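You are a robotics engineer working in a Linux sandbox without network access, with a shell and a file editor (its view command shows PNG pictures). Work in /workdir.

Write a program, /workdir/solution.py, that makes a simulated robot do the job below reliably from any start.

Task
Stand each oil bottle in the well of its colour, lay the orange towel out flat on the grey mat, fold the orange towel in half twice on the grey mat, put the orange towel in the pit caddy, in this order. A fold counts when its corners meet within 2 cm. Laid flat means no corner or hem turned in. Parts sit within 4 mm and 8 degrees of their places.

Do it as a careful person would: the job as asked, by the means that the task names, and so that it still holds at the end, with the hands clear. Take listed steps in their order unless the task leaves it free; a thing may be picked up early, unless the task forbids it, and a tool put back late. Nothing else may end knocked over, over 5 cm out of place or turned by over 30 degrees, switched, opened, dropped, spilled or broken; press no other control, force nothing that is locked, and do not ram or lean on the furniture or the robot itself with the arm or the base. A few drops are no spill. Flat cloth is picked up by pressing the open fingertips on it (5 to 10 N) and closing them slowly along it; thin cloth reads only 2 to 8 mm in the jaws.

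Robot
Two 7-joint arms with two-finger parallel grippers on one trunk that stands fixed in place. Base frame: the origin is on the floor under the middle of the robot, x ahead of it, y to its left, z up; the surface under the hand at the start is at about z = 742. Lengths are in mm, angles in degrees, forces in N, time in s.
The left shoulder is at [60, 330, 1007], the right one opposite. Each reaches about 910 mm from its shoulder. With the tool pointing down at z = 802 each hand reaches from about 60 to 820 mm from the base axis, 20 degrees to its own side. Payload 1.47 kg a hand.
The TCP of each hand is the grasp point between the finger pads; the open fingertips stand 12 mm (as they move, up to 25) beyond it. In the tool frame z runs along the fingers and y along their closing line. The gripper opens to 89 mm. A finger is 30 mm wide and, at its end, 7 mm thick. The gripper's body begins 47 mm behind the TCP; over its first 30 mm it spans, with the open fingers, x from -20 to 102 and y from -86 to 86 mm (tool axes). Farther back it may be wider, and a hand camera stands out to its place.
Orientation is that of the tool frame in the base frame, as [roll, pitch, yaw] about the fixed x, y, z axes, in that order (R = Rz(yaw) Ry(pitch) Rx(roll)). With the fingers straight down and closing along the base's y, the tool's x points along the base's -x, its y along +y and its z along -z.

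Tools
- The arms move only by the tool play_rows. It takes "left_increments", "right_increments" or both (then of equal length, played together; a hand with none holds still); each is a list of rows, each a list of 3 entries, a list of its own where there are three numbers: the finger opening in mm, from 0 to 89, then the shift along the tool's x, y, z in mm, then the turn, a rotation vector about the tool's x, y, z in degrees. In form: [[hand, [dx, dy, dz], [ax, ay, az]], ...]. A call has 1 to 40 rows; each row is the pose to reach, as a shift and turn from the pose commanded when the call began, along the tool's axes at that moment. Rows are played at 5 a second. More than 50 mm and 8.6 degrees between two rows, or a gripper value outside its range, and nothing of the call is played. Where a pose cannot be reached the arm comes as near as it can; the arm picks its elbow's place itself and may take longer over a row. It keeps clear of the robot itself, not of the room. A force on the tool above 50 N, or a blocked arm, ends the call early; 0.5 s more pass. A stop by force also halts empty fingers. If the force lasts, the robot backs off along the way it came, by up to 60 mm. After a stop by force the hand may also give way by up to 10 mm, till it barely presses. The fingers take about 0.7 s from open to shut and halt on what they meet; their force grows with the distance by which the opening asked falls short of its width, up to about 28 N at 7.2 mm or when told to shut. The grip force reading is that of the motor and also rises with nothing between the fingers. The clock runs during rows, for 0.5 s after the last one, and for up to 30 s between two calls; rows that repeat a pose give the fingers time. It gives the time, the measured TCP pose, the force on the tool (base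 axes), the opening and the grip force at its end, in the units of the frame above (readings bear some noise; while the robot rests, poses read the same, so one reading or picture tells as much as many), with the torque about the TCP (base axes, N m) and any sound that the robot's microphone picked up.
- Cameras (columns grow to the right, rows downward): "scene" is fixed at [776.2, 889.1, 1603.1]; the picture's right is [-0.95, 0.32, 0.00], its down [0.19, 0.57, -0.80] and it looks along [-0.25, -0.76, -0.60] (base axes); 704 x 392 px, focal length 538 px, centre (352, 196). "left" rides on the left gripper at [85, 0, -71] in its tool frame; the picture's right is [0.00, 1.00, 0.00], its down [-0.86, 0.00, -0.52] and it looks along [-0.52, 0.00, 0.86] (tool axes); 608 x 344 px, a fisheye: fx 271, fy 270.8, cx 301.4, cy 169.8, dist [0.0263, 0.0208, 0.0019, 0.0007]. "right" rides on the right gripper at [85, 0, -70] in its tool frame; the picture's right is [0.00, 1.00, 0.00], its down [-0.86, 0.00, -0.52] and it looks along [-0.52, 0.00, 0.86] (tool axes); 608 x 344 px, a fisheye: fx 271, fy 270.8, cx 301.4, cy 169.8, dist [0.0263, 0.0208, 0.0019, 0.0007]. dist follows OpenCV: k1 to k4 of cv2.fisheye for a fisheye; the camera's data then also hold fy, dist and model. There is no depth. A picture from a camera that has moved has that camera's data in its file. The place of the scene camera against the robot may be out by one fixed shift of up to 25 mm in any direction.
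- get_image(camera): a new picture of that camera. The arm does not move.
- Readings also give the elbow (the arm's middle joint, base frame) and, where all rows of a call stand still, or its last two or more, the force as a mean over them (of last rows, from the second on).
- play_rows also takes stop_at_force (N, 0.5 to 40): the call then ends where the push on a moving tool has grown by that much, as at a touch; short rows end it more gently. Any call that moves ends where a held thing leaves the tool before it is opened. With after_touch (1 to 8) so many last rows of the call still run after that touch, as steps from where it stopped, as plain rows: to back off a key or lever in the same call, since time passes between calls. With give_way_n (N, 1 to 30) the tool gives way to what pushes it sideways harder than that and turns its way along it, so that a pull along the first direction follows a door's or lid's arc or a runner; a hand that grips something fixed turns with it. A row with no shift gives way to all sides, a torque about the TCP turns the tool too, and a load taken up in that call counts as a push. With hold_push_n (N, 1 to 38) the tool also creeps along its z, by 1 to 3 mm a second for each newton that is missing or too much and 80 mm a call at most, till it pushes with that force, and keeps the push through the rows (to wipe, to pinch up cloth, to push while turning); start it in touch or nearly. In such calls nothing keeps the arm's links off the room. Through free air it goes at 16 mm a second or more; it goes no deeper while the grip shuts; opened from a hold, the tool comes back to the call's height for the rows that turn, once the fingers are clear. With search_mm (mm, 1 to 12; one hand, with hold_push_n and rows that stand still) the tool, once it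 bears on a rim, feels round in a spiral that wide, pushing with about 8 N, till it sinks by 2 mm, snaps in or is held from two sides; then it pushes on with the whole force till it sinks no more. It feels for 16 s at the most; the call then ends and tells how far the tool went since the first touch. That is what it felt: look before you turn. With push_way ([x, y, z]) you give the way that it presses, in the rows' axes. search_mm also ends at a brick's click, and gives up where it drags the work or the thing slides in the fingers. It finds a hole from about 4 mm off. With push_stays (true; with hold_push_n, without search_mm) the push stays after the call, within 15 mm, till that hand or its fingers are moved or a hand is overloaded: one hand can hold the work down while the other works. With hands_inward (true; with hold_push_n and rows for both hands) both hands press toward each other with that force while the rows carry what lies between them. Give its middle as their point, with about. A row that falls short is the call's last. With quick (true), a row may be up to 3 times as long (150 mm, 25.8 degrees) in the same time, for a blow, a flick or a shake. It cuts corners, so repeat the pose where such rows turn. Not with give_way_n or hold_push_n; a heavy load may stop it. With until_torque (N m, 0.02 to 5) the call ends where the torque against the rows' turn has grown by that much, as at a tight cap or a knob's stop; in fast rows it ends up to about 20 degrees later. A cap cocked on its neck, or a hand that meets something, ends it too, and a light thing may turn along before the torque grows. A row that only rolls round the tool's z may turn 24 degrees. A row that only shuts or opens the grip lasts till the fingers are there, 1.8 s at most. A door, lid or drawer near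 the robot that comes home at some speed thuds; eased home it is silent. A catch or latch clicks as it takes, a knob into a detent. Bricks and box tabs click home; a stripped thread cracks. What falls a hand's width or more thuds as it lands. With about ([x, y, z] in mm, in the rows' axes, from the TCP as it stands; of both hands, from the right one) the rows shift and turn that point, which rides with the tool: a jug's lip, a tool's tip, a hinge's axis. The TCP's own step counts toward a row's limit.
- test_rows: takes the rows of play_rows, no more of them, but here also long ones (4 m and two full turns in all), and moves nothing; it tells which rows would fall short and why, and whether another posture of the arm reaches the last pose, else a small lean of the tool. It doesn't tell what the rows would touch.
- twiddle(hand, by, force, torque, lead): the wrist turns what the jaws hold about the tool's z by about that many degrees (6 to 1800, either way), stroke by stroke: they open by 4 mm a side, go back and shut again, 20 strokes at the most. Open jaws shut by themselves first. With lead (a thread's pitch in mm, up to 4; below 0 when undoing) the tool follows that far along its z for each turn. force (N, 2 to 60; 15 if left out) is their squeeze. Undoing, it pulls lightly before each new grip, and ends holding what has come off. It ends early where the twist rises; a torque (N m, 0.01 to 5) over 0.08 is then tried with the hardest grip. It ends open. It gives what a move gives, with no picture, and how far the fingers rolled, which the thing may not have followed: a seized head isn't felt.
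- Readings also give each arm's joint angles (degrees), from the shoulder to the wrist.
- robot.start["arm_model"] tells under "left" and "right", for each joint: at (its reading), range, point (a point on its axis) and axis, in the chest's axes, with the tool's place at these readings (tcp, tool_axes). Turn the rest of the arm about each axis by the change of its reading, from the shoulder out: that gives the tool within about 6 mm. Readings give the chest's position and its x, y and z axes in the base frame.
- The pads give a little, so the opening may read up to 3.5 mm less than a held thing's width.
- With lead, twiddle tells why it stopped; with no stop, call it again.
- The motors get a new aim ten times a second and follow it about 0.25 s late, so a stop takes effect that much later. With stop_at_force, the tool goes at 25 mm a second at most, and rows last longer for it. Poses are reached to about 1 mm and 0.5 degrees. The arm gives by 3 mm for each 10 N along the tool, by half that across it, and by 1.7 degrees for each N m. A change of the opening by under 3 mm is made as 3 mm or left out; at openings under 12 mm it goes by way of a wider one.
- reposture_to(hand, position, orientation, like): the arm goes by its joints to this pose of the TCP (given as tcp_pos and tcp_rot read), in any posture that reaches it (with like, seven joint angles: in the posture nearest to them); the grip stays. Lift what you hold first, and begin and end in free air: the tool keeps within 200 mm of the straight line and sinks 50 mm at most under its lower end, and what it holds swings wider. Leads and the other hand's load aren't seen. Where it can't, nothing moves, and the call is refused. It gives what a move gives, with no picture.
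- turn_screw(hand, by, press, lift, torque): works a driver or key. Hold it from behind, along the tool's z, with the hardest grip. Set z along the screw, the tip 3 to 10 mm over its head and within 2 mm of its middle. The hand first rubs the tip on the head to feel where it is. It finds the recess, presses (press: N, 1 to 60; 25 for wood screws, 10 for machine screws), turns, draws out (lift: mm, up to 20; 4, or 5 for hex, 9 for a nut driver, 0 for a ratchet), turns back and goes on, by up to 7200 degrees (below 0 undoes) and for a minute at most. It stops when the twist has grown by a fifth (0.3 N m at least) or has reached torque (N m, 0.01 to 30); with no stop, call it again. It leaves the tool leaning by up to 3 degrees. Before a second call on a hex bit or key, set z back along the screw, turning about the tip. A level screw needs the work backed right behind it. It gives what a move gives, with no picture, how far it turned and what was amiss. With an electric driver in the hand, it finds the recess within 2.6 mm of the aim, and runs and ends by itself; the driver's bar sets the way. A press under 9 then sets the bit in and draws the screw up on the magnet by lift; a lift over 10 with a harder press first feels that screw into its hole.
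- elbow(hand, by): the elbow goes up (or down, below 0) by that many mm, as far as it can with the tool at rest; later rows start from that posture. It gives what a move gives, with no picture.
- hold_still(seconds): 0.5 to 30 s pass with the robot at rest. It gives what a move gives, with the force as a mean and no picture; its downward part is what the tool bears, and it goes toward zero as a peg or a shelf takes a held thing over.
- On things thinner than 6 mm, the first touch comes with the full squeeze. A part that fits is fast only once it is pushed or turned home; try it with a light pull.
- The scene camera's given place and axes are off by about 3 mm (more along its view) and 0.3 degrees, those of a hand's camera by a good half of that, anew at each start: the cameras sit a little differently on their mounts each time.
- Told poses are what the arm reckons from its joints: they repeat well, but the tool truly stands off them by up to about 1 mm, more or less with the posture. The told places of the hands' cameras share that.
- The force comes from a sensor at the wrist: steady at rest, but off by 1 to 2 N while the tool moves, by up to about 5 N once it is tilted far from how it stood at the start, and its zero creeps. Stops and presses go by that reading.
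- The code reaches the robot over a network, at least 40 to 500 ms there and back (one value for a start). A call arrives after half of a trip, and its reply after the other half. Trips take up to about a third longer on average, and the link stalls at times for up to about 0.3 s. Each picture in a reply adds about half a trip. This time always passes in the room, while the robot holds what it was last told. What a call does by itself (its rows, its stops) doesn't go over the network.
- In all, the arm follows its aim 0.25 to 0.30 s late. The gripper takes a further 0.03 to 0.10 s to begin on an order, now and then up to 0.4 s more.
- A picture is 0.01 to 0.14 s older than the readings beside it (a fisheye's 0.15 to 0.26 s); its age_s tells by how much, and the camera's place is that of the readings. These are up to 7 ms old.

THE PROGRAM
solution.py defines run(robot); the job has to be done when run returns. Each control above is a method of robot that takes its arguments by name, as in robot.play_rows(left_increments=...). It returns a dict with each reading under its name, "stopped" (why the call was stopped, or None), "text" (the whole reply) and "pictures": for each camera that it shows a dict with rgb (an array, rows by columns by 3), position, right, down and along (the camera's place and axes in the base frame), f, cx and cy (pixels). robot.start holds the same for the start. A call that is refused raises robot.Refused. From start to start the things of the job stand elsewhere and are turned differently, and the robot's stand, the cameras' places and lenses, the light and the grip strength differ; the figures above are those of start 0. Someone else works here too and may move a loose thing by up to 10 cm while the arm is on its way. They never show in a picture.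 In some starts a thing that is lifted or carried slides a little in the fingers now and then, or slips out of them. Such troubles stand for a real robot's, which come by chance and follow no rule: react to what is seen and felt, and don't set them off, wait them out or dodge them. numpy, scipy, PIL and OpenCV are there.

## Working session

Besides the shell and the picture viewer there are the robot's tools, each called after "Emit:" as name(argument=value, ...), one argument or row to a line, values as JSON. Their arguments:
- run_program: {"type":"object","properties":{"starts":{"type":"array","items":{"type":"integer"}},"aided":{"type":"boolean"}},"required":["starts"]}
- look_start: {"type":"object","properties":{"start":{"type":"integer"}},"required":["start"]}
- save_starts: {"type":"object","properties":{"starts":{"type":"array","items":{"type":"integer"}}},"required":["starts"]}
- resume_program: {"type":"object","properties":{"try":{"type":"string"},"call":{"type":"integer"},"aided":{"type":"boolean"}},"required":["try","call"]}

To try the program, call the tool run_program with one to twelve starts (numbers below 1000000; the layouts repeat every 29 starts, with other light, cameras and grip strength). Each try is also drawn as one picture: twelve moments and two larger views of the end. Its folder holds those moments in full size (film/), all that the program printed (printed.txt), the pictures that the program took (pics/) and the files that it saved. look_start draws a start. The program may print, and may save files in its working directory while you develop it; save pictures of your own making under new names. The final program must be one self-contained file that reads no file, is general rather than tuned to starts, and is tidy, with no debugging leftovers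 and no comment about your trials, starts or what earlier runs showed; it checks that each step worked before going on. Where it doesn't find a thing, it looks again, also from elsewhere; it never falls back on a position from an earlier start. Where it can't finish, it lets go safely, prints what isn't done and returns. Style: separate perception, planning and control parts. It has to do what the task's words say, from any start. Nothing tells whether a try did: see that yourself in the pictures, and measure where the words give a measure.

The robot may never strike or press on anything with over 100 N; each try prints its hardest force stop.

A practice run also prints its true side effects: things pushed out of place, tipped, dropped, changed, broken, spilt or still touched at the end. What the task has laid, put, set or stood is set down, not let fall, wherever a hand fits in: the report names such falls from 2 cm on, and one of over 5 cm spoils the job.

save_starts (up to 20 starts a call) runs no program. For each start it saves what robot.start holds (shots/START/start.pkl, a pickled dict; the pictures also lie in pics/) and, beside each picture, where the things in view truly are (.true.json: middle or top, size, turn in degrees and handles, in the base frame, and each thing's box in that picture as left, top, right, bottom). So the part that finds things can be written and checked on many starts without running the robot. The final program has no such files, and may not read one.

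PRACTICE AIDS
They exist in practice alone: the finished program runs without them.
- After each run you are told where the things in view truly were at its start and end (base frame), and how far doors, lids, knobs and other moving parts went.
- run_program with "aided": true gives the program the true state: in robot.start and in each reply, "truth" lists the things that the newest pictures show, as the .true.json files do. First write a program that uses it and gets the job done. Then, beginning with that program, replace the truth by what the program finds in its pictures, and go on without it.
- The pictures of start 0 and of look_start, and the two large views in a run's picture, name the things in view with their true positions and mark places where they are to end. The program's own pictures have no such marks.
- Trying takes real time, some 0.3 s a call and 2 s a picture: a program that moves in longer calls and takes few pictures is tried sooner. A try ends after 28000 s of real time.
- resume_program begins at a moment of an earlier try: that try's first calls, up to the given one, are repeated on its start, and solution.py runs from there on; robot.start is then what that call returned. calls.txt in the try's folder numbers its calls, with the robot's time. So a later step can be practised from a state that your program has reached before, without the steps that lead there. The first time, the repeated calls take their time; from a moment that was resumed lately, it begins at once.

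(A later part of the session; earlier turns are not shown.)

```bash
cd /workdir && cat runs/075_start105/log.txt | cut -c1-400 | head -60; echo ------; cat runs/075_start108/log.txt | cut -c1-300 | head -80
```

```text
   . 3.2 repo r0 [399.4, -449.6, 1079.9] F[-0.5, 0.8, -0.4] w88.8/0.1 q[-19, -23, 0, 121, 0, 82, -19] e[-3, -309, 1296]   
   . 7.0 repo l0 [520.2, 400.1, 1079.8] F[0.3, -0.2, 0.4] w88.8/0.1 q[8, -3, -17, 101, -1, 81, -8] e[98, 339, 1301]   
   . 9.4 play l8 [550.3, 139.2, 1074.8] F[-0.2, -0.1, 0.3] w88.8/0.1 q[21, -7, 0, 114, 0, 52, 0] e[76, 323, 1304]   
pic 1 left [[342, 25, 743], [422, 111, 755], [384, 154, 772], [397, -41, 744]] 0.26
   . 12.0 play l6 [689.8, 80.9, 1075.6] F[0.1, 0.0, 0.1] w88.8/0.0 q[21, 24, 1, 75, -1, 60, 1] e[215, 269, 1252]   
pic 2 left [[342, 25, 743], [422, 111, 755], [384, 154, 772], [397, -41, 744]] 0.26
   . 14.7 play l6 [646.9, 41.8, 945.1] F[0.1, -0.3, -0.3] w88.8/0.1 q[24, 22, 3, 98, -2, 38, 1] e[205, 263, 1258]   
pic 3 left [[342, 25, 743], [422, 111, 755], [384, 154, 772], [397, -41, 744]] 0.26
survey Caddy(middle=array([760.08834138,   3.26690733]), row=array([0.235341  , 0.97191286]), side=1, order=('green', 'yellow', 'red', 'blue', 'purple')) {'red': array([656.34842295,  58.62850444]), 'yellow': array([684.53829983, -37.94495658]), 'green': array([712.63339027,  74.7330796 ]), 'blue': array([698.81116804,  18.81085738]), 'purple': array([642.31419835,   2.98358465])} ['green', 'yello
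green BottleGrasp(grip=Grip(depth=17.0, height=80.0, width=18.0, opening=38.0, release=26.0, turns=(90.0, -90.0), pitches=range(15, 41, 5)), pitch=25, pick_yaw=-21.362143276728364, place_yaw=-13.611724400581025)
   . 17.1 play l4 [706.9, 77.8, 943.2] F[0.0, 0.2, 0.0] w37.5/0.0 q[20, 29, 1, 91, -1, 35, 0] e[235, 264, 1238]   
pic 4 left [[342, 25, 743], [422, 111, 755], [384, 154, 772], [397, -41, 744]] 0.26
   . 18.9 play l3 [703.9, 76.4, 887.8] F[-0.3, -0.1, 0.2] w37.5/0.0 q[21, 32, 1, 96, -1, 27, 1] e[246, 257, 1228]   
   . 21.6 play l10 [704.1, 76.1, 840.1] F[0.1, 0.0, 0.0] w37.5/0.0 q[20, 37, 1, 96, -1, 22, 1] e[262, 253, 1210] {'stop_at_force': 5.0}  
   . 23.4 play l3 [704.1, 76.0, 840.3] F[0.3, 0.0, -0.1] w18.0/23.8 q[20, 37, 1, 96, -1, 22, 1] e[262, 253, 1210]   
   . 25.3 play l5 [704.4, 76.4, 943.1] F[-0.3, -0.1, -0.2] w18.0/24.4 q[20, 28, 2, 92, -1, 35, 0] e[233, 265, 1240]   
   . 27.3 play l6 [736.5, -64.2, 943.1] F[0.0, -0.1, -0.4] w18.0/24.0 q[34, 52, -3, 53, -6, 52, 21] e[279, 187, 1147]   
pic 5 left [[342, 25, 743], [422, 111, 755], [384, 154, 772], [397, -41, 744]] 0.26
   . 29.7 play l6 [647.8, 42.1, 944.9] F[-0.1, -0.2, -0.3] w18.0/23.9 q[26, 23, 0, 98, 0, 38, 0] e[205, 259, 1257]   
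pic 6 left [[342, 25, 743], [422, 111, 755], [384, 154, 772], [397, -41, 744]] 0.26
   . 32.3 play l6 [736.3, -64.6, 943.1] F[0.1, 0.0, -0.2] w18.0/23.6 q[35, 52, -5, 52, -5, 52, 21] e[278, 184, 1146]   
pic 7 left [[342, 25, 743], [422, 111, 755], [384, 154, 772], [397, -41, 744]] 0.26
   . 34.7 play l6 [647.7, 42.1, 945.5] F[-0.2, 0.1, -0.3] w18.0/24.0 q[25, 23, 1, 98, 0, 38, 0] e[205, 260, 1257]   
pic 8 left [[342, 25, 743], [422, 111, 755], [384, 154, 772], [397, -41, 744]] 0.26
   . 37.4 play l6 [736.4, -63.9, 942.6] F[0.2, -0.3, -0.3] w18.0/24.0 q[34, 52, -4, 52, -5, 52, 21] e[280, 185, 1145]   
pic 9 left [[342, 25, 743], [422, 111, 755], [384, 154, 772], [397, -41, 744]] 0.26
   . 39.7 play l6 [648.1, 42.3, 944.6] F[0.0, 0.1, -0.3] w18.0/23.7 q[25, 23, 2, 98, -1, 38, 1] e[206, 261, 1257]   
pic 10 left [[342, 25, 743], [422, 111, 755], [384, 154, 772], [397, -41, 744]] 0.26
PUTBACK
   . 41.4 play l1 [648.3, 42.2, 944.7] F[0.1, -0.2, -0.1] w18.0/24.3 q[25, 23, 2, 98, -1, 38, 1] e[206, 261, 1257]   
   . 43.3 play l6 [704.1, 76.2, 870.7] F[0.2, 0.4, -0.1] w18.0/23.9 q[21, 34, 0, 96, 0, 25, 0] e[251, 255, 1222]   
   . 46.1 play l9 [704.1, 75.7, 840.0] F[0.4, -0.4, 1.1] w18.0/23.8 q[22, 37, 0, 97, 0, 22, 1] e[261, 250, 1209] {'stop_at_force': 4.0} stopped in row 9 (left hand): the force on the tool changed by as much as was asked;  now lies on the row's line, as far along as the tool got 
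   . 47.4 play l2 [703.7, 76.1, 839.5] F[-0.4, 0.0, 0.0] w26.4/0.1 q[22, 37, 0, 97, 0, 22, 1] e[261, 250, 1209]   
   . 49.1 play l5 [703.3, 76.3, 942.9] F[0.3, -0.3, -0.2] w26.4/0.1 q[22, 28, 0, 92, 0, 35, 1] e[231, 263, 1240]   
   . 50.7 play l4 [649.2, 42.3, 945.4] F[-0.1, -0.1, 0.1] w88.8/0.0 q[24, 23, 2, 98, -1, 38, 0] e[207, 261, 1257]   
pic 11 left [[342, 25, 743], [422, 111, 755], [384, 154, 772], [397, -41, 744]] 0.26
survey Caddy(middle=array([759.4303626,   3.1933717]), row=array([0.23616042, 0.97171408]), side=1, order=('green', 'yellow', 'red', 'blue', 'purple')) {'red': array([655.76499529,  58.77425851]), 'yellow': array([684.03567198, -38.30724525]), 'green': array([711.99356672,  74.80854422]), 'blue': array([698.18615931,  18.8826183 ]), 'purple': array([641.80690005,   3.18187756])} ['green', 'yellow'
green BottleGrasp(grip=Grip(depth=17.0, height=80.0, width=18.0, opening=38.0, release=26.0, turns=(90.0, -90.0), pitches=range(15, 41, 5)), pitch=25, pick_yaw=-21.37546429198958, place_yaw=-13.66003562299295)
   . 53.1 play l4 [705.3, 77.5, 943.0] F[-0.2, -0.1, -0.3] w38.1/0.1 q[21, 28, 0, 92, 0, 34, 0] e[232, 264, 1240]   
pic 12 left [[342, 25, 743], [422, 111, 755], [384, 154, 772], [397, -41, 744]] 0.26
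   . 54.8 play l3 [703.5, 76.1, 887.9] F[-0.3, -0.3, -0.1] w38.1/0.0 q[21, 32, 0, 95, -1, 28, 1] e[246, 257, 1226]   
   . 57.6 play l10 [703.0, 76.6, 839.8] F[0.0, -0.1, 0.3] w38.1/0.1 q[21, 37, 0, 97, -1, 22, 1] e[261, 251, 1211] {'stop_at_force': 5.0}  
   . 59.4 play l3 [702.9, 76.7, 839.8] F[-0.1, -0.1, 0.4] w18.0/25.4 q[21, 37, 0, 97, -1, 22, 1] e[261, 251, 1211]   
   . 61.1 play l5 [703.2, 76.7, 942.7] F[-0.3, -0.1, -0.5] w18.0/25.8 q[20, 28, 1, 93, 0, 34, 0] e[231, 265, 1242]   
   . 63.1 play l6 [736.9, -63.9, 943.1] F[0.1, -0.1, -0.2] w18.0/25.5 q[34, 52, -4, 52, -6, 52, 22] e[280, 184, 1146]   
pic 13 left [[342, 25, 743], [422, 111, 755], [384, 154, 772], [397, -41, 744]] 0.26
   . 65.5 play l6 [648.0, 42.5, 945.4] F[0.0, 0.0, -0.2] w18.0/25.5 q[24, 23, 2, 98, -1, 39, 1] e[208, 262, 1256]   
pic 14 left [[342, 25, 743], [422, 111, 755], [384, 154, 772], [397, -41, 744]] 0.26
   . 68.1 play l6 [736.6, -64.6, 943.7] F[-0.1, -0.3, -0.3] w18.0/25.6 q[34, 52, -3, 52, -6, 52, 21] e[279, 187, 1147]   
pic 15 left [[342, 25, 743], [422, 111, 755], [384, 154, 772], [397, -41, 744]] 0.26
   . 70.4 play l6 [647.8, 42.9, 944.9] F[-0.1, -0.1, -0.1] w18.0/25.8 q[24, 23, 3, 98, -2, 38, 1] e[207, 263, 1257]   
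pic 16 left [[342, 25, 743], [422, 111, 755], [384, 154, 772], [397, -41, 744]] 0.26
   . 73.1 play l6 [736.1, -64.6, 942.9] F[-0.2, -0.2, -0.1] w18.0/25.2 q[34, 52, -3, 52, -7, 53, 22] e[281, 186, 1144]   
pic 17 left [[342, 25, 743], [422, 111, 755], [384, 154, 772], [397, -41, 744]] 0.26
   . 75.5 play l6 [648.1, 42.3, 944.6] F[0.1, -0.1, -0.2] w18.0/25.2 q[23, 23, 4, 99, -2, 38, 1] e[207, 263, 1256]   
pic 18 left [[342, 25, 743], [422, 111, 755], [384, 154, 772], [397, -41, 744]] 0.26
PUTBACK
   . 77.1 play l1 [648.0, 42.2, 944.7] F[0.3, -0.1, -0.4] w18.0/25.6 q[23, 23, 4, 99, -2, 38, 1] e[207, 263, 1256]   
   . 79.1 play l6 [704.0, 76.2, 870.3] F[0.0, -0.4, -0.3] w18.0/25.4 q[22, 34, 0, 96, 0, 25, 0] e[252, 254, 1221]   
   . 82.0 play l9 [704.2, 76.5, 839.6] F[0.4, -0.4, 1.0] w18.0/25.4 q[22, 37, 0, 97, 0, 21, 0] e[262, 249, 1210] {'stop_at_force': 4.0} stopped in row 9 (left hand): the force on the tool changed by as much as was asked;  now lies on the row's line, as far along as the tool got 
------
   . 3.3 repo r0 [399.8, -450.3, 1080.2] F[0.1, -0.1, -0.1] w88.9/0.0 q[-18, -23, -1, 121, 0, 82, -19] e[-2, -311, 1297]   
   . 7.0 repo l0 [520.4, 400.0, 1080.1] F[0.5, -0.3, 0.3] w88.9/0.1 q[-7, -2, -1, 101, 0, 81, -8] e[99, 336, 1301]   
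   . 9.5 play l8 [549.0, 139.3, 1076.0] F[0.2, -0.2, 0.0] w88.9/0.1 q[7, -7, 14, 114, 3, 52, -2] e[71, 316, 1304]   
   . 10.8 repo l0 [548.9, 139.5, 1075.7] F[0.2, -0.4, 0.0] w88.9/0.0 q[15, -7, 6, 114, 2, 52, -1] e[72, 320, 1304]   
pic 1 left [[423, 201, 743], [518, 280, 748], [478, 308, 784], [381, 90, 761]] 0.29
   . 13.6 play l6 [689.5, 79.4, 1075.7] F[0.3, -0.4, 0.2] w88.9/0.1 q[20, 24, 2, 75, -1, 60, 0] e[216, 271, 1253]   
pic 2 left [[423, 201, 743], [518, 280, 748], [478, 308, 784], [381, 90, 761]] 0.29
   . 16.2 play l5 [677.8, 109.0, 945.3] F[0.2, 0.0, -0.1] w88.9/0.1 q[18, 23, 2, 97, -1, 39, 1] e[214, 276, 1256]   
pic 3 left [[423, 201, 743], [518, 280, 748], [478, 308, 784], [381, 90, 761]] 0.29
survey Caddy(middle=array([791.67605166,  78.50558649]), row=array([0.19585573, 0.98063272]), side=1, order=('green', 'yellow', 'red', 'blue', 'purple')) {'red': array([687.709728  , 129.45424286]), 'yellow': array([718.99829105,  35.46362702]), 'green': array([742.14281319, 147.4347226 ]), 'blue': 
purple BottleGrasp(grip=Grip(depth=17.0, height=80.0, width=18.0, opening=38.0, release=26.0, turns=(90.0, -90.0), pitches=range(15, 41, 5)), pitch=20, pick_yaw=-22.5548574927609, place_yaw=-11.294717228907984)
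   . 18.7 play l3 [670.7, 76.1, 943.5] F[0.0, -0.2, 0.0] w37.6/0.1 q[20, 24, 3, 95, -2, 40, 1] e[218, 269, 1251]   
pic 4 left [[423, 201, 743], [518, 280, 748], [478, 308, 784], [381, 90, 761]] 0.29
   . 20.6 play l3 [670.8, 76.3, 888.6] F[0.2, -0.4, 0.0] w37.6/0.1 q[20, 28, 3, 98, -2, 33, 1] e[233, 262, 1239]   
   . 23.4 play l10 [670.2, 77.1, 840.5] F[0.1, -0.2, 0.1] w37.6/0.1 q[20, 33, 2, 100, -2, 27, 2] e[249, 257, 1224] {'stop_at_force': 5.0}  
   . 25.2 play l3 [670.2, 77.0, 840.5] F[0.2, -0.2, 0.0] w17.6/23.1 q[20, 33, 2, 101, -2, 27, 2] e[249, 257, 1224]   
   . 27.1 play l5 [670.3, 77.6, 943.3] F[0.1, -0.4, -0.5] w17.6/23.2 q[20, 24, 3, 95, -2, 40, 1] e[217, 269, 1252]   
   . 29.1 play l6 [799.7, 149.7, 943.7] F[0.2, -0.3, -0.2] w17.6/22.8 q[14, 48, 0, 56, 0, 55, 3] e[305, 269, 1162]   
pic 5 left [[423, 201, 743], [518, 280, 748], [478, 308, 784], [381, 90, 761]] 0.29
   . 30.9 play l2 [800.8, 149.1, 893.9] F[0.1, -0.4, 0.0] w17.6/23.3 q[14, 50, -1, 61, -1, 49, 3] e[312, 266, 1153]   
   . 32.9 play l6 [800.4, 148.9, 876.5] F[0.2, -0.2, -0.2] w17.6/23.5 q[14, 52, -1, 62, -1, 47, 3] e[314, 265, 1148] {'stop_at_force': 3.0}  
pic 6 left [[423, 201, 743], [518, 280, 748], [478, 308, 784], [381, 90, 761]] 0.29
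   foot [806.9, 146.8] ring [0.8, 0.4] 0.32 0.12
   . 34.8 play l3 [798.9, 151.0, 875.9] F[0.2, -0.1, -0.2] w17.6/23.3 q[14, 51, -1, 63, -1, 46, 3] e[313, 266, 1151]   
pic 7 left [[423, 201, 743], [518, 280, 748], [478, 308, 784], [381, 90, 761]] 0.29
   foot [805.6, 148.4] ring [0.9, 0.2] 0.39 0.14
   . 37.7 play l8 [799.5, 150.9, 864.4] F[0.0, -0.5, -0.3] w17.6/23.4 q[14, 52, -1, 64, -1, 45, 3] e[315, 266, 1146] {'stop_at_force': 3.0}  
   . 40.0 play l7 [799.2, 151.0, 839.5] F[-0.5, -0.1, 3.3] w17.6/23.3 q[14, 53, -1, 65, -1, 42, 3] e[319, 265, 1139] {'stop_at_force': 5.0}  
SEAT purple (0, 0) -1.0
   . 41.4 play l2 [799.0, 150.5, 836.4] F[0.1, -0.2, 0.2] w26.4/0.0 q[14, 54, -1, 65, -1, 41, 3] e[319, 264, 1138]   
   . 43.2 play l5 [798.6, 150.8, 943.6] F[0.2, -0.4, -0.2] w26.4/0.1 q[14, 48, -1, 57, -1, 55, 3] e[306, 268, 1163]   
blue BottleGrasp(grip=Grip(depth=17.0, height=80.0, width=18.0, opening=38.0, release=26.0, turns=(90.0, -90.0), pitches=range(15, 41, 5)), pitch=20, pick_yaw=-19.51295172745619, place_yaw=-11.294717228907984)
   . 45.2 play l5 [726.0, 94.7, 943.2] F[0.1, -0.1, 0.2] w38.1/0.1 q[18, 34, 2, 81, -1, 45, 1] e[256, 265, 1220]   
pic 8 left [[423, 201, 743], [518, 280, 748], [478, 308, 784], [381, 90, 761]] 0.29
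   . 47.0 play l3 [724.7, 94.0, 888.8] F[0.0, -0.1, 0.1] w38.1/0.2 q[18, 37, 2, 85, -2, 38, 2] e[267, 259, 1208]   
   . 49.9 play l10 [726.6, 94.0, 839.9] F[0.1, -0.1, -0.1] w38.1/0.1 q[18, 41, 2, 87, -2, 32, 2] e[280, 255, 1192] {'stop_at_force': 5.0}  
   . 51.7 play l3 [726.5, 93.8, 840.1] F[0.1, -0.3, 0.0] w17.6/23.8 q[18, 41, 2, 87, -2, 32, 2] e[280, 255, 1192]   
   . 53.6 play l5 [725.6, 94.7, 943.5] F[0.4, -0.4, -0.8] w17.6/24.5 q[18, 34, 2, 80, -2, 46, 1] e[257, 265, 1220]   
   . 55.2 play l4 [793.0, 114.0, 943.9] F[0.1, -0.2, -0.3] w17.6/24.5 q[17, 49, -1, 55, -2, 55, 6] e[305, 253, 1157]   
pic 9 left [[423, 201, 743], [518, 280, 748], [478, 308, 784], [381, 90, 761]] 0.29
   . 56.9 play l2 [793.4, 114.9, 894.3] F[0.1, -0.3, -0.1] w17.6/23.9 q[17, 51, 0, 59, -2, 50, 6] e[310, 254, 1149]   
   . 58.9 play l6 [793.3, 114.7, 876.3] F[0.1, -0.1, -0.4] w17.6/24.0 q[17, 52, 0, 61, -2, 47, 6] e[311, 253, 1145] {'stop_at_force': 3.0}  
pic 10 left [[423, 201, 743], [518, 280, 748], [478, 308, 784], [381, 90, 761]] 0.29
   foot [797.6, 112.6] ring [0.3, 0.1] 0.4 0.16
   . 60.9 play l3 [793.9, 115.9, 875.8] F[-0.3, 0.1, -0.5] w17.6/23.9 q[17, 52, 0, 61, -2, 47, 6] e[313, 254, 1145]   
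   . 63.3 play l8 [793.9, 115.6, 864.0] F[0.0, -0.4, -0.3] w17.6/23.7 q[17, 53, 0, 61, -2, 46, 6] e[314, 253, 1140] {'stop_at_force': 3.0}  
   . 65.5 play l7 [794.8, 115.6, 839.8] F[-0.7, -0.3, 3.0] w17.6/23.5 q[17, 55, 0, 62, -2, 43, 7] e[318, 251, 1132] {'stop_at_force': 5.0}  
SEAT blue (0, 0) -0.7
   . 67.0 play l2 [793.7, 115.9, 836.6] F[-0.1, -0.4, -0.1] w26.4/0.0 q[17, 55, 0, 63, -2, 42, 7] e[318, 252, 1134]   
   . 68.8 play l5 [794.1, 115.7, 942.1] F[0.0, -0.4, -0.3] w26.4/0.1 q[17, 50, 0, 54, -2, 56, 6] e[306, 256, 1156]   
red BottleGrasp(grip=Grip(depth=17.0, height=80.0, width=18.0, opening=38.0, release=26.0, turns=(90.0, -90.0), pitches=range(15, 41, 5)), pitch=20, pick_yaw=-17.718059763781604, place_yaw=-11.294717228907984)
   . 70.8 play l5 [682.2, 132.2, 944.2] F[0.1, -0.3, 0.0] w38.1/0.1 q[16, 23, 2, 97, -1, 40, 1] e[216, 284, 1256]   
pic 11 left [[423, 201, 743], [518, 280, 748], [478, 308, 784], [381, 90, 761]] 0.29
   . 72.7 play l3 [682.7, 130.8, 889.5] F[-0.5, -0.1, 0.4] w38.1/0.0 q[16, 27, 2, 101, -2, 32, 1] e[231, 279, 1244]   
   . 75.5 play l10 [682.0, 131.3, 839.6] F[0.1, -0.5, 0.1] w38.1/0.1 q[16, 32, 2, 103, -2, 26, 1] e[250, 275, 1229] {'stop_at_force': 5.0}  
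   . 77.3 play l3 [681.9, 131.4, 839.7] F[0.0, -0.2, 0.3] w18.0/24.3 q[16, 32, 2, 103, -2, 26, 1] e[250, 275, 1229]   
   . 79.2 play l5 [682.1, 130.7, 943.3] F[0.2, 0.0, -0.7] w18.0/24.7 q[15, 23, 3, 97, -1, 40, 1] e[217, 285, 1255]   
   . 81.0 play l5 [786.5, 80.2, 944.5] F[0.0, -0.3, -0.2] w18.0/25.0 q[20, 51, 0, 52, -4, 57, 10] e[306, 240, 1150]   
pic 12 left [[423, 201, 743], [518, 280, 748], [478, 308, 784], [381, 90, 761]] 0.29
   . 82.9 play l3 [786.1, 79.1, 894.2] F[-0.2, -0.1, 0.1] w18.0/24.4 q[20, 52, 0, 58, -4, 50, 10] e[308, 241, 1144]   
   . 85.0 play l6 [785.9, 80.2, 874.9] F[0.0, -0.2, -0.3] w18.0/24.2 q[20, 54, 0, 58, -4, 49, 10] e[312, 240, 1137] {'stop_at_force': 3.0}  
pic 13 left [[423, 201, 743], [518, 280, 748], [478, 308, 784], [381, 90, 761]] 0.29
   foot [791.8, 78.4] ring [0.6, 0.4] 0.36 0.18
   . 86.8 play l3 [785.4, 80.6, 875.3] F[0.0, 0.0, -0.4] w18.0/24.6 q[20, 53, 0, 59, -4, 48, 10] e[310, 240, 1139]   
   . 89.3 play l8 [785.5, 80.6, 863.0] F[0.3, -0.3, -0.7] w18.0/24.7 q[20, 54, 0, 59, -4, 47, 10] e[313, 240, 1136] {'stop_at_force': 3.0}  
   . 91.5 play l7 [785.7, 80.5, 840.2] F[-0.6, -0.2, 3.4] w18.0/24.6 q[20, 56, 0, 60, -4, 44, 11] e[316, 239, 1128] {'stop_at_force': 5.0}  
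SEAT red (0, 0) -0.3
   . 93.3 play l2 [785.1, 80.5, 837.0] F[0.2, -0.2, -0.1] w25.5/0.0 q[20, 56, 0, 60, -4, 44, 11] e[315, 239, 1127]   
   . 95.1 play l5 [785.2, 81.0, 942.4] F[0.0, -0.3, -0.5] w25.5/0.1 q[20, 52, 0, 51, -4, 58, 10] e[307, 242, 1148]   
yellow BottleGrasp(grip=Grip(depth=17.0, height=80.0, width=18.0, opening=38.0, release=26.0, turns=(90.0, -90.0), pitches=range(15, 41, 5)), pitch=20, pick_yaw=-24.08204444489076, place_yaw=-11.294717228907984)
   . 96.8 play l4 [713.2, 37.3, 944.1] F[0.0, -0.2, 0.1] w38.5/0.0 q[21, 36, 5, 78, -4, 46, 2] e[259, 250, 1214]   
pic 14 left [[423, 201, 743], [518, 280, 748], [478, 308, 784], [381, 90, 761]] 0.29
   . 98.7 play l3 [715.3, 40.3, 888.9] F[0.1, -0.2, 0.0] w38.5/0.1 q[20, 39, 4, 81, -4, 40, 2] e[270, 247, 1200]   
   . 101.6 play l10 [713.4, 39.7, 840.1] F[0.1, -0.2, 0.4] w38.5/0.0 q[22, 43, 2, 84, -2, 34, 1] e[279, 238, 1186] {'stop_at_force': 5.0}  
   . 103.4 play l3 [713.6, 39.6, 840.4] F[0.1, -0.2, 0.6] w17.6/24.4 q[22, 43, 2, 84, -2, 34, 1] e[278, 239, 1187]   
   . 105.2 play l5 [714.0, 39.1, 942.6] F[-0.3, -0.3, -0.5] w17.6/24.7 q[22, 36, 3, 77, -2, 47, 1] e[258, 247, 1211]   
   . 106.9 play l4 [779.4, 44.6, 944.1] F[-0.1, -0.2, -0.3] w17.6/24.5 q[23, 54, -2, 46, -3, 60, 12] e[307, 225, 1136]   
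pic 15 left [[423, 201, 743], [518, 280, 748], [478, 308, 784], [381, 90, 761]] 0.29
   . 108.6 play l2 [779.2, 45.1, 893.9] F[0.1, -0.4, -0.1] w17.6/24.9 q[23, 54, -2, 54, -3, 52, 13] e[308, 225, 1134]   
   . 110.6 play l6 [778.8, 45.1, 876.2] F[0.3, -0.4, -0.2] w17.6/24.8 q[24, 56, -2, 54, -3, 50, 13] e[310, 223, 1129] {'stop_at_force': 3.0}  
```

```bash
cd /workdir && cat dev/raw.py; sed -n 80,100p runs/075_start108/log.txt | cut -c1-220; python3 dev/raw.py 2 075_start105 5 6
```

```text
import sys,glob,pickle; sys.path.insert(0,'/workdir/dev')
from show import *
# raw.py COLS RUN_start a b [x0 x1 y0 y1]
box=list(map(int,sys.argv[5:9])) or [0,608,0,344]
ims=[]
for n in range(int(sys.argv[3]),int(sys.argv[4])+1):
    f=glob.glob(f'/workdir/runs/{sys.argv[2]}/v_{n:02d}_*')
    if f:
        im=pickle.load(open(f[0],'rb'))['pic']['rgb'][box[2]:box[3],box[0]:box[1],::-1].copy(); cv2.putText(im,str(n),(3,14),0,0.5,(0,255,255),1); ims.append(im)
mont(ims,int(sys.argv[1]),'/workdir/pics/m.png',1)
   . 110.6 play l6 [778.8, 45.1, 876.2] F[0.3, -0.4, -0.2] w17.6/24.8 q[24, 56, -2, 54, -3, 50, 13] e[310, 223, 1129] {'stop_at_force': 3.0}  
pic 16 left [[423, 201, 743], [518, 280, 748], [478, 308, 784], [381, 90, 761]] 0.29
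   foot [785.0, 43.3] ring [0.4, 0.3] 0.35 0.26
   . 112.5 play l3 [778.3, 46.5, 876.1] F[0.1, -0.2, -0.4] w17.6/24.6 q[24, 55, -2, 55, -3, 50, 13] e[309, 223, 1130]   
   . 115.0 play l8 [778.2, 46.6, 864.2] F[0.0, -0.4, -0.5] w17.6/24.4 q[24, 56, -2, 56, -3, 49, 13] e[309, 223, 1127] {'stop_at_force': 3.0}  
   . 117.2 play l7 [778.6, 46.2, 839.8] F[-0.6, 0.0, 3.6] w17.6/24.5 q[24, 58, -2, 57, -3, 46, 13] e[312, 221, 1120] {'stop_at_force': 5.0}  
SEAT yellow (0, 0) -0.7
   . 119.1 play l2 [778.6, 46.2, 839.3] F[0.0, -0.4, -0.2] w26.4/0.1 q[24, 58, -2, 57, -3, 46, 13] e[312, 221, 1120]   
   . 121.1 play l5 [778.4, 46.4, 939.9] F[0.4, -0.2, -0.1] w26.4/0.2 q[23, 54, -2, 47, -3, 59, 12] e[306, 225, 1138]   
green BottleGrasp(grip=Grip(depth=17.0, height=80.0, width=18.0, opening=38.0, release=26.0, turns=(90.0, -90.0), pitches=range(15, 41, 5)), pitch=25, pick_yaw=-14.983201550460162, place_yaw=-11.294717228907984)
   . 123.0 play l5 [734.2, 149.1, 943.8] F[0.1, -0.5, -0.2] w38.5/0.0 q[14, 29, 1, 90, 0, 35, 0] e[243, 283, 1236]   
pic 17 left [[423, 201, 743], [518, 280, 748], [478, 308, 784], [381, 90, 761]] 0.29
   . 125.0 play l3 [735.9, 150.1, 886.9] F[0.0, -0.4, -0.2] w38.5/0.0 q[14, 34, 1, 93, 0, 28, 0] e[258, 279, 1222]   
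   . 127.9 play l10 [735.9, 148.9, 839.8] F[0.0, -0.3, 0.1] w38.5/0.1 q[15, 38, 0, 95, -1, 22, 1] e[274, 273, 1206] {'stop_at_force': 5.0}  
   . 130.3 play l3 [736.1, 148.9, 840.3] F[0.1, -0.3, 0.0] w18.0/24.1 q[15, 38, 0, 95, -1, 22, 1] e[274, 273, 1206]   
   . 132.1 play l5 [735.1, 149.1, 942.3] F[0.1, -0.3, -0.4] w18.0/24.5 q[15, 29, 1, 90, -1, 35, 1] e[244, 282, 1236]   
   . 134.1 play l6 [770.6, 10.1, 944.2] F[0.1, -0.2, -0.2] w18.0/24.7 q[27, 50, -2, 55, -6, 51, 17] e[292, 215, 1153]   
pic 18 left [[423, 201, 743], [518, 280, 748], [478, 308, 784], [381, 90, 761]] 0.29
   . 136.7 play l6 [676.3, 109.3, 943.8] F[0.1, -0.2, -0.2] w18.0/24.5 q[18, 23, 2, 98, -1, 38, 1] e[212, 279, 1256]   
pic 19 left [[423, 201, 743], [518, 280, 748], [478, 308, 784], [381, 90, 761]] 0.29
   . 139.5 play l6 [771.3, 11.2, 943.4] F[0.0, -0.4, -0.4] w18.0/24.3 q[27, 50, -2, 56, -6, 50, 17] e[291, 216, 1155]   
```

View /workdir/pics/m.png

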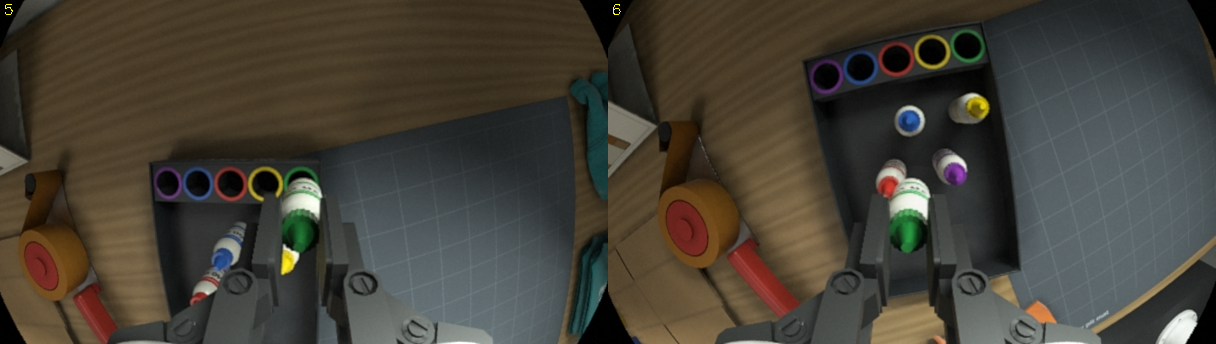

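```bash
cd /workdir && ls runs/075_start110 | grep -v pkl; python3 - <<'E'
import re,glob
for f in sorted(glob.glob('runs/075_start*/log.txt')):
    m=[]
    for i,l in enumerate(open(f)):
        for e in re.findall(r'e\[(-?\d+), (-?\d+), (-?\d+)\]',l):
            m.append((int(e[0]),i,e))
    m.sort(); print(f,m[:3])
E
grep -n "blocked\|!! off" runs/075_start110/log.txt | cut -c1-300
```

```text
calls.txt
film
film.png
log.txt
pics
printed.txt
rec.txt
solution.py
runs/075_start104/log.txt [(-129, 194, ('-129', '259', '1225')), (-109, 195, ('-109', '251', '1239')), (-108, 193, ('-108', '257', '1242'))]
runs/075_start105/log.txt [(-3, 0, ('-3', '-309', '1296')), (76, 2, ('76', '323', '1304')), (98, 1, ('98', '339', '1301'))]
runs/075_start106/log.txt [(-117, 125, ('-117', '-394', '1236')), (-111, 165, ('-111', '-332', '1250')), (-108, 126, ('-108', '-401', '1242'))]
runs/075_start107/log.txt [(-107, 121, ('-107', '350', '1252')), (-105, 115, ('-105', '354', '1252')), (-64, 127, ('-64', '360', '1276'))]
runs/075_start108/log.txt [(-2, 0, ('-2', '-311', '1297')), (71, 2, ('71', '316', '1304')), (72, 3, ('72', '320', '1304'))]
runs/075_start109/log.txt [(-57, 219, ('-57', '-335', '1280')), (-56, 196, ('-56', '-338', '1281')), (-55, 173, ('-55', '-328', '1281'))]
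runs/075_start110/log.txt [(-80, 131, ('-80', '349', '1269')), (-76, 125, ('-76', '347', '1270')), (-66, 132, ('-66', '-307', '1275'))]
runs/075_start111/log.txt [(-97, 174, ('-97', '-351', '1259')), (-92, 168, ('-92', '-348', '1261')), (-72, 133, ('-72', '-330', '1274'))]
runs/075_start112/log.txt [(-67, 207, ('-67', '-335', '1276')), (-65, 162, ('-65', '-368', '1274')), (-56, 160, ('-56', '-369', '1278'))]
runs/075_start113/log.txt [(-53, 122, ('-53', '337', '1282')), (-48, 279, ('-48', '-309', '1284')), (-42, 261, ('-42', '-320', '1286'))]
runs/075_start114/log.txt [(-93, 156, ('-93', '-409', '1250')), (-86, 195, ('-86', '-379', '1261')), (-83, 189, ('-83', '-376', '1263'))]
runs/075_start115/log.txt [(-75, 115, ('-75', '332', '1271')), (-75, 121, ('-75', '477', '1227')), (-75, 127, ('-75', '478', '1227'))]
206:   . 340.1 play l11 [428.9, 64.6, 1073.4] F[0.0, -0.5, -0.2] w6.3/16.3 q[20, -13, 7, 116, 19, 68, 0] e[44, 329, 1304] r11 [331.3, -172.0, 1069.0] F[0.8, -1.2, -0.3] w5.2/5.2 q[52, -43, -23, 137, -1, 74, -40] e[-27, -472, 1252]  stopped in row 9 (right hand): the arm was blocked (forearm on somet
207:   . 343.1 play l5 [406.3, 72.7, 1102.2] F[0.2, -0.4, 0.0] w6.3/16.0 q[20, -19, 6, 118, 23, 72, 7] e[17, 340, 1301] r5 [344.5, -188.8, 1099.2] F[0.9, -1.7, -0.1] w5.2/5.4 q[50, -43, -26, 132, 1, 77, -53] e[-30, -471, 1253]  stopped in row 4 (right hand): the arm was blocked (forearm on something
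208:   . 346.4 play l3 [381.7, 80.5, 1133.0] F[0.0, -0.7, 0.1] w6.3/16.3 q[18, -24, 5, 119, 27, 75, 15] e[-10, 348, 1294] r3 [358.7, -210.9, 1132.4] F[0.8, -1.8, -0.3] w5.2/5.0 q[49, -42, -29, 126, 4, 81, -67] e[-29, -469, 1254]  stopped in row 3 (right hand): the arm was blocked (forearm on somethi
209:   . 349.5 play l3 [338.5, 55.0, 1151.8] F[0.0, -0.2, -0.3] w6.3/16.0 q[19, -30, 8, 122, 31, 76, 24] e[-40, 357, 1286] r3 [334.5, -246.2, 1146.0] F[0.7, -1.9, -0.3] w5.2/4.7 q[46, -41, -32, 121, 7, 94, -77] e[-31, -462, 1258]  stopped in row 3 (right hand): the arm was blocked (forearm on someth
211:   . 353.9 play l20 [327.8, 68.2, 1157.1] F[-0.1, -0.4, -0.1] w6.3/16.5 q[19, -32, 7, 121, 30, 80, 26] e[-45, 359, 1284] r20 [328.9, -277.5, 1152.0] F[0.8, -2.3, 0.1] w5.2/5.2 q[42, -42, -33, 119, 7, 97, -82] e[-43, -459, 1253] {'stop_at_force': 2.0} stopped in row 9 (right hand): the arm was bl
240:   . 416.6 play l3 [330.8, 79.1, 1157.2] F[0.2, -0.5, 0.3] w6.3/7.0 q[15, -32, 8, 121, 31, 82, 105] e[-46, 352, 1284] r3 [333.3, -164.7, 1156.3] F[0.8, -1.9, -0.5] w7.6/13.5 q[62, -40, -32, 119, 5, 88, -46] e[13, -477, 1261]  stopped in row 2 (right hand): the arm was blocked (forearm on somethi
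241:   . 417.8 play l3 [328.4, 58.1, 1156.2] F[-0.3, -0.6, 0.2] w6.3/6.7 q[16, -31, 10, 120, 32, 80, 106] e[-44, 349, 1284] r3 [333.6, -184.0, 1156.3] F[0.8, -1.9, -0.2] w7.6/13.9 q[61, -41, -33, 119, 4, 89, -48] e[6, -484, 1256]  stopped in row 3 (right hand): the arm was blocked (forearm on someth
242:   . 419.9 play l2 [329.2, 46.4, 1156.5] F[0.1, -0.3, 0.2] w6.3/6.8 q[16, -30, 12, 120, 33, 79, 107] e[-41, 348, 1285] r2 [331.8, -191.7, 1154.9] F[0.6, -2.3, -0.1] w7.6/13.3 q[56, -40, -31, 119, 6, 90, -51] e[-2, -473, 1259]  stopped in row 2 (right hand): the arm was blocked (forearm on someth
317:   . 576.5 play r11 [347.2, -113.9, 952.5] F[-0.5, 1.8, 0.1] w88.8/0.1 q[102, -48, -50, 147, -53, 70, 80] e[139, -514, 1227]  stopped in row 5 (right hand): the arm was blocked (forearm on something outside);  is now the measured one 
318:   . 578.4 repo r0 [345.7, -114.0, 956.4] F[0.4, 0.3, 0.0] w88.8/0.0 q[96, -44, -45, 147, -48, 66, 77] e[113, -504, 1242]  stopped (right hand): the arm was blocked (forearm on something outside);  is now the measured one 
321:   . 583.4 play l19 [415.6, 112.6, 846.1] F[-0.8, -0.2, 0.9] w86.1/0.0 q[14, -7, 20, 156, 9, 11, -4] e[66, 310, 1304] r19 [346.3, -119.8, 959.4] F[0.0, 0.3, -0.3] w88.8/0.1 q[90, -42, -42, 148, -45, 64, 73] e[95, -498, 1250]  stopped in row 2 (right hand): the arm was blocked (forearm on somethi
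354:   !! off left [-5.0, 0.7, -6.8] 0.7 stretch 453 roll 132
```

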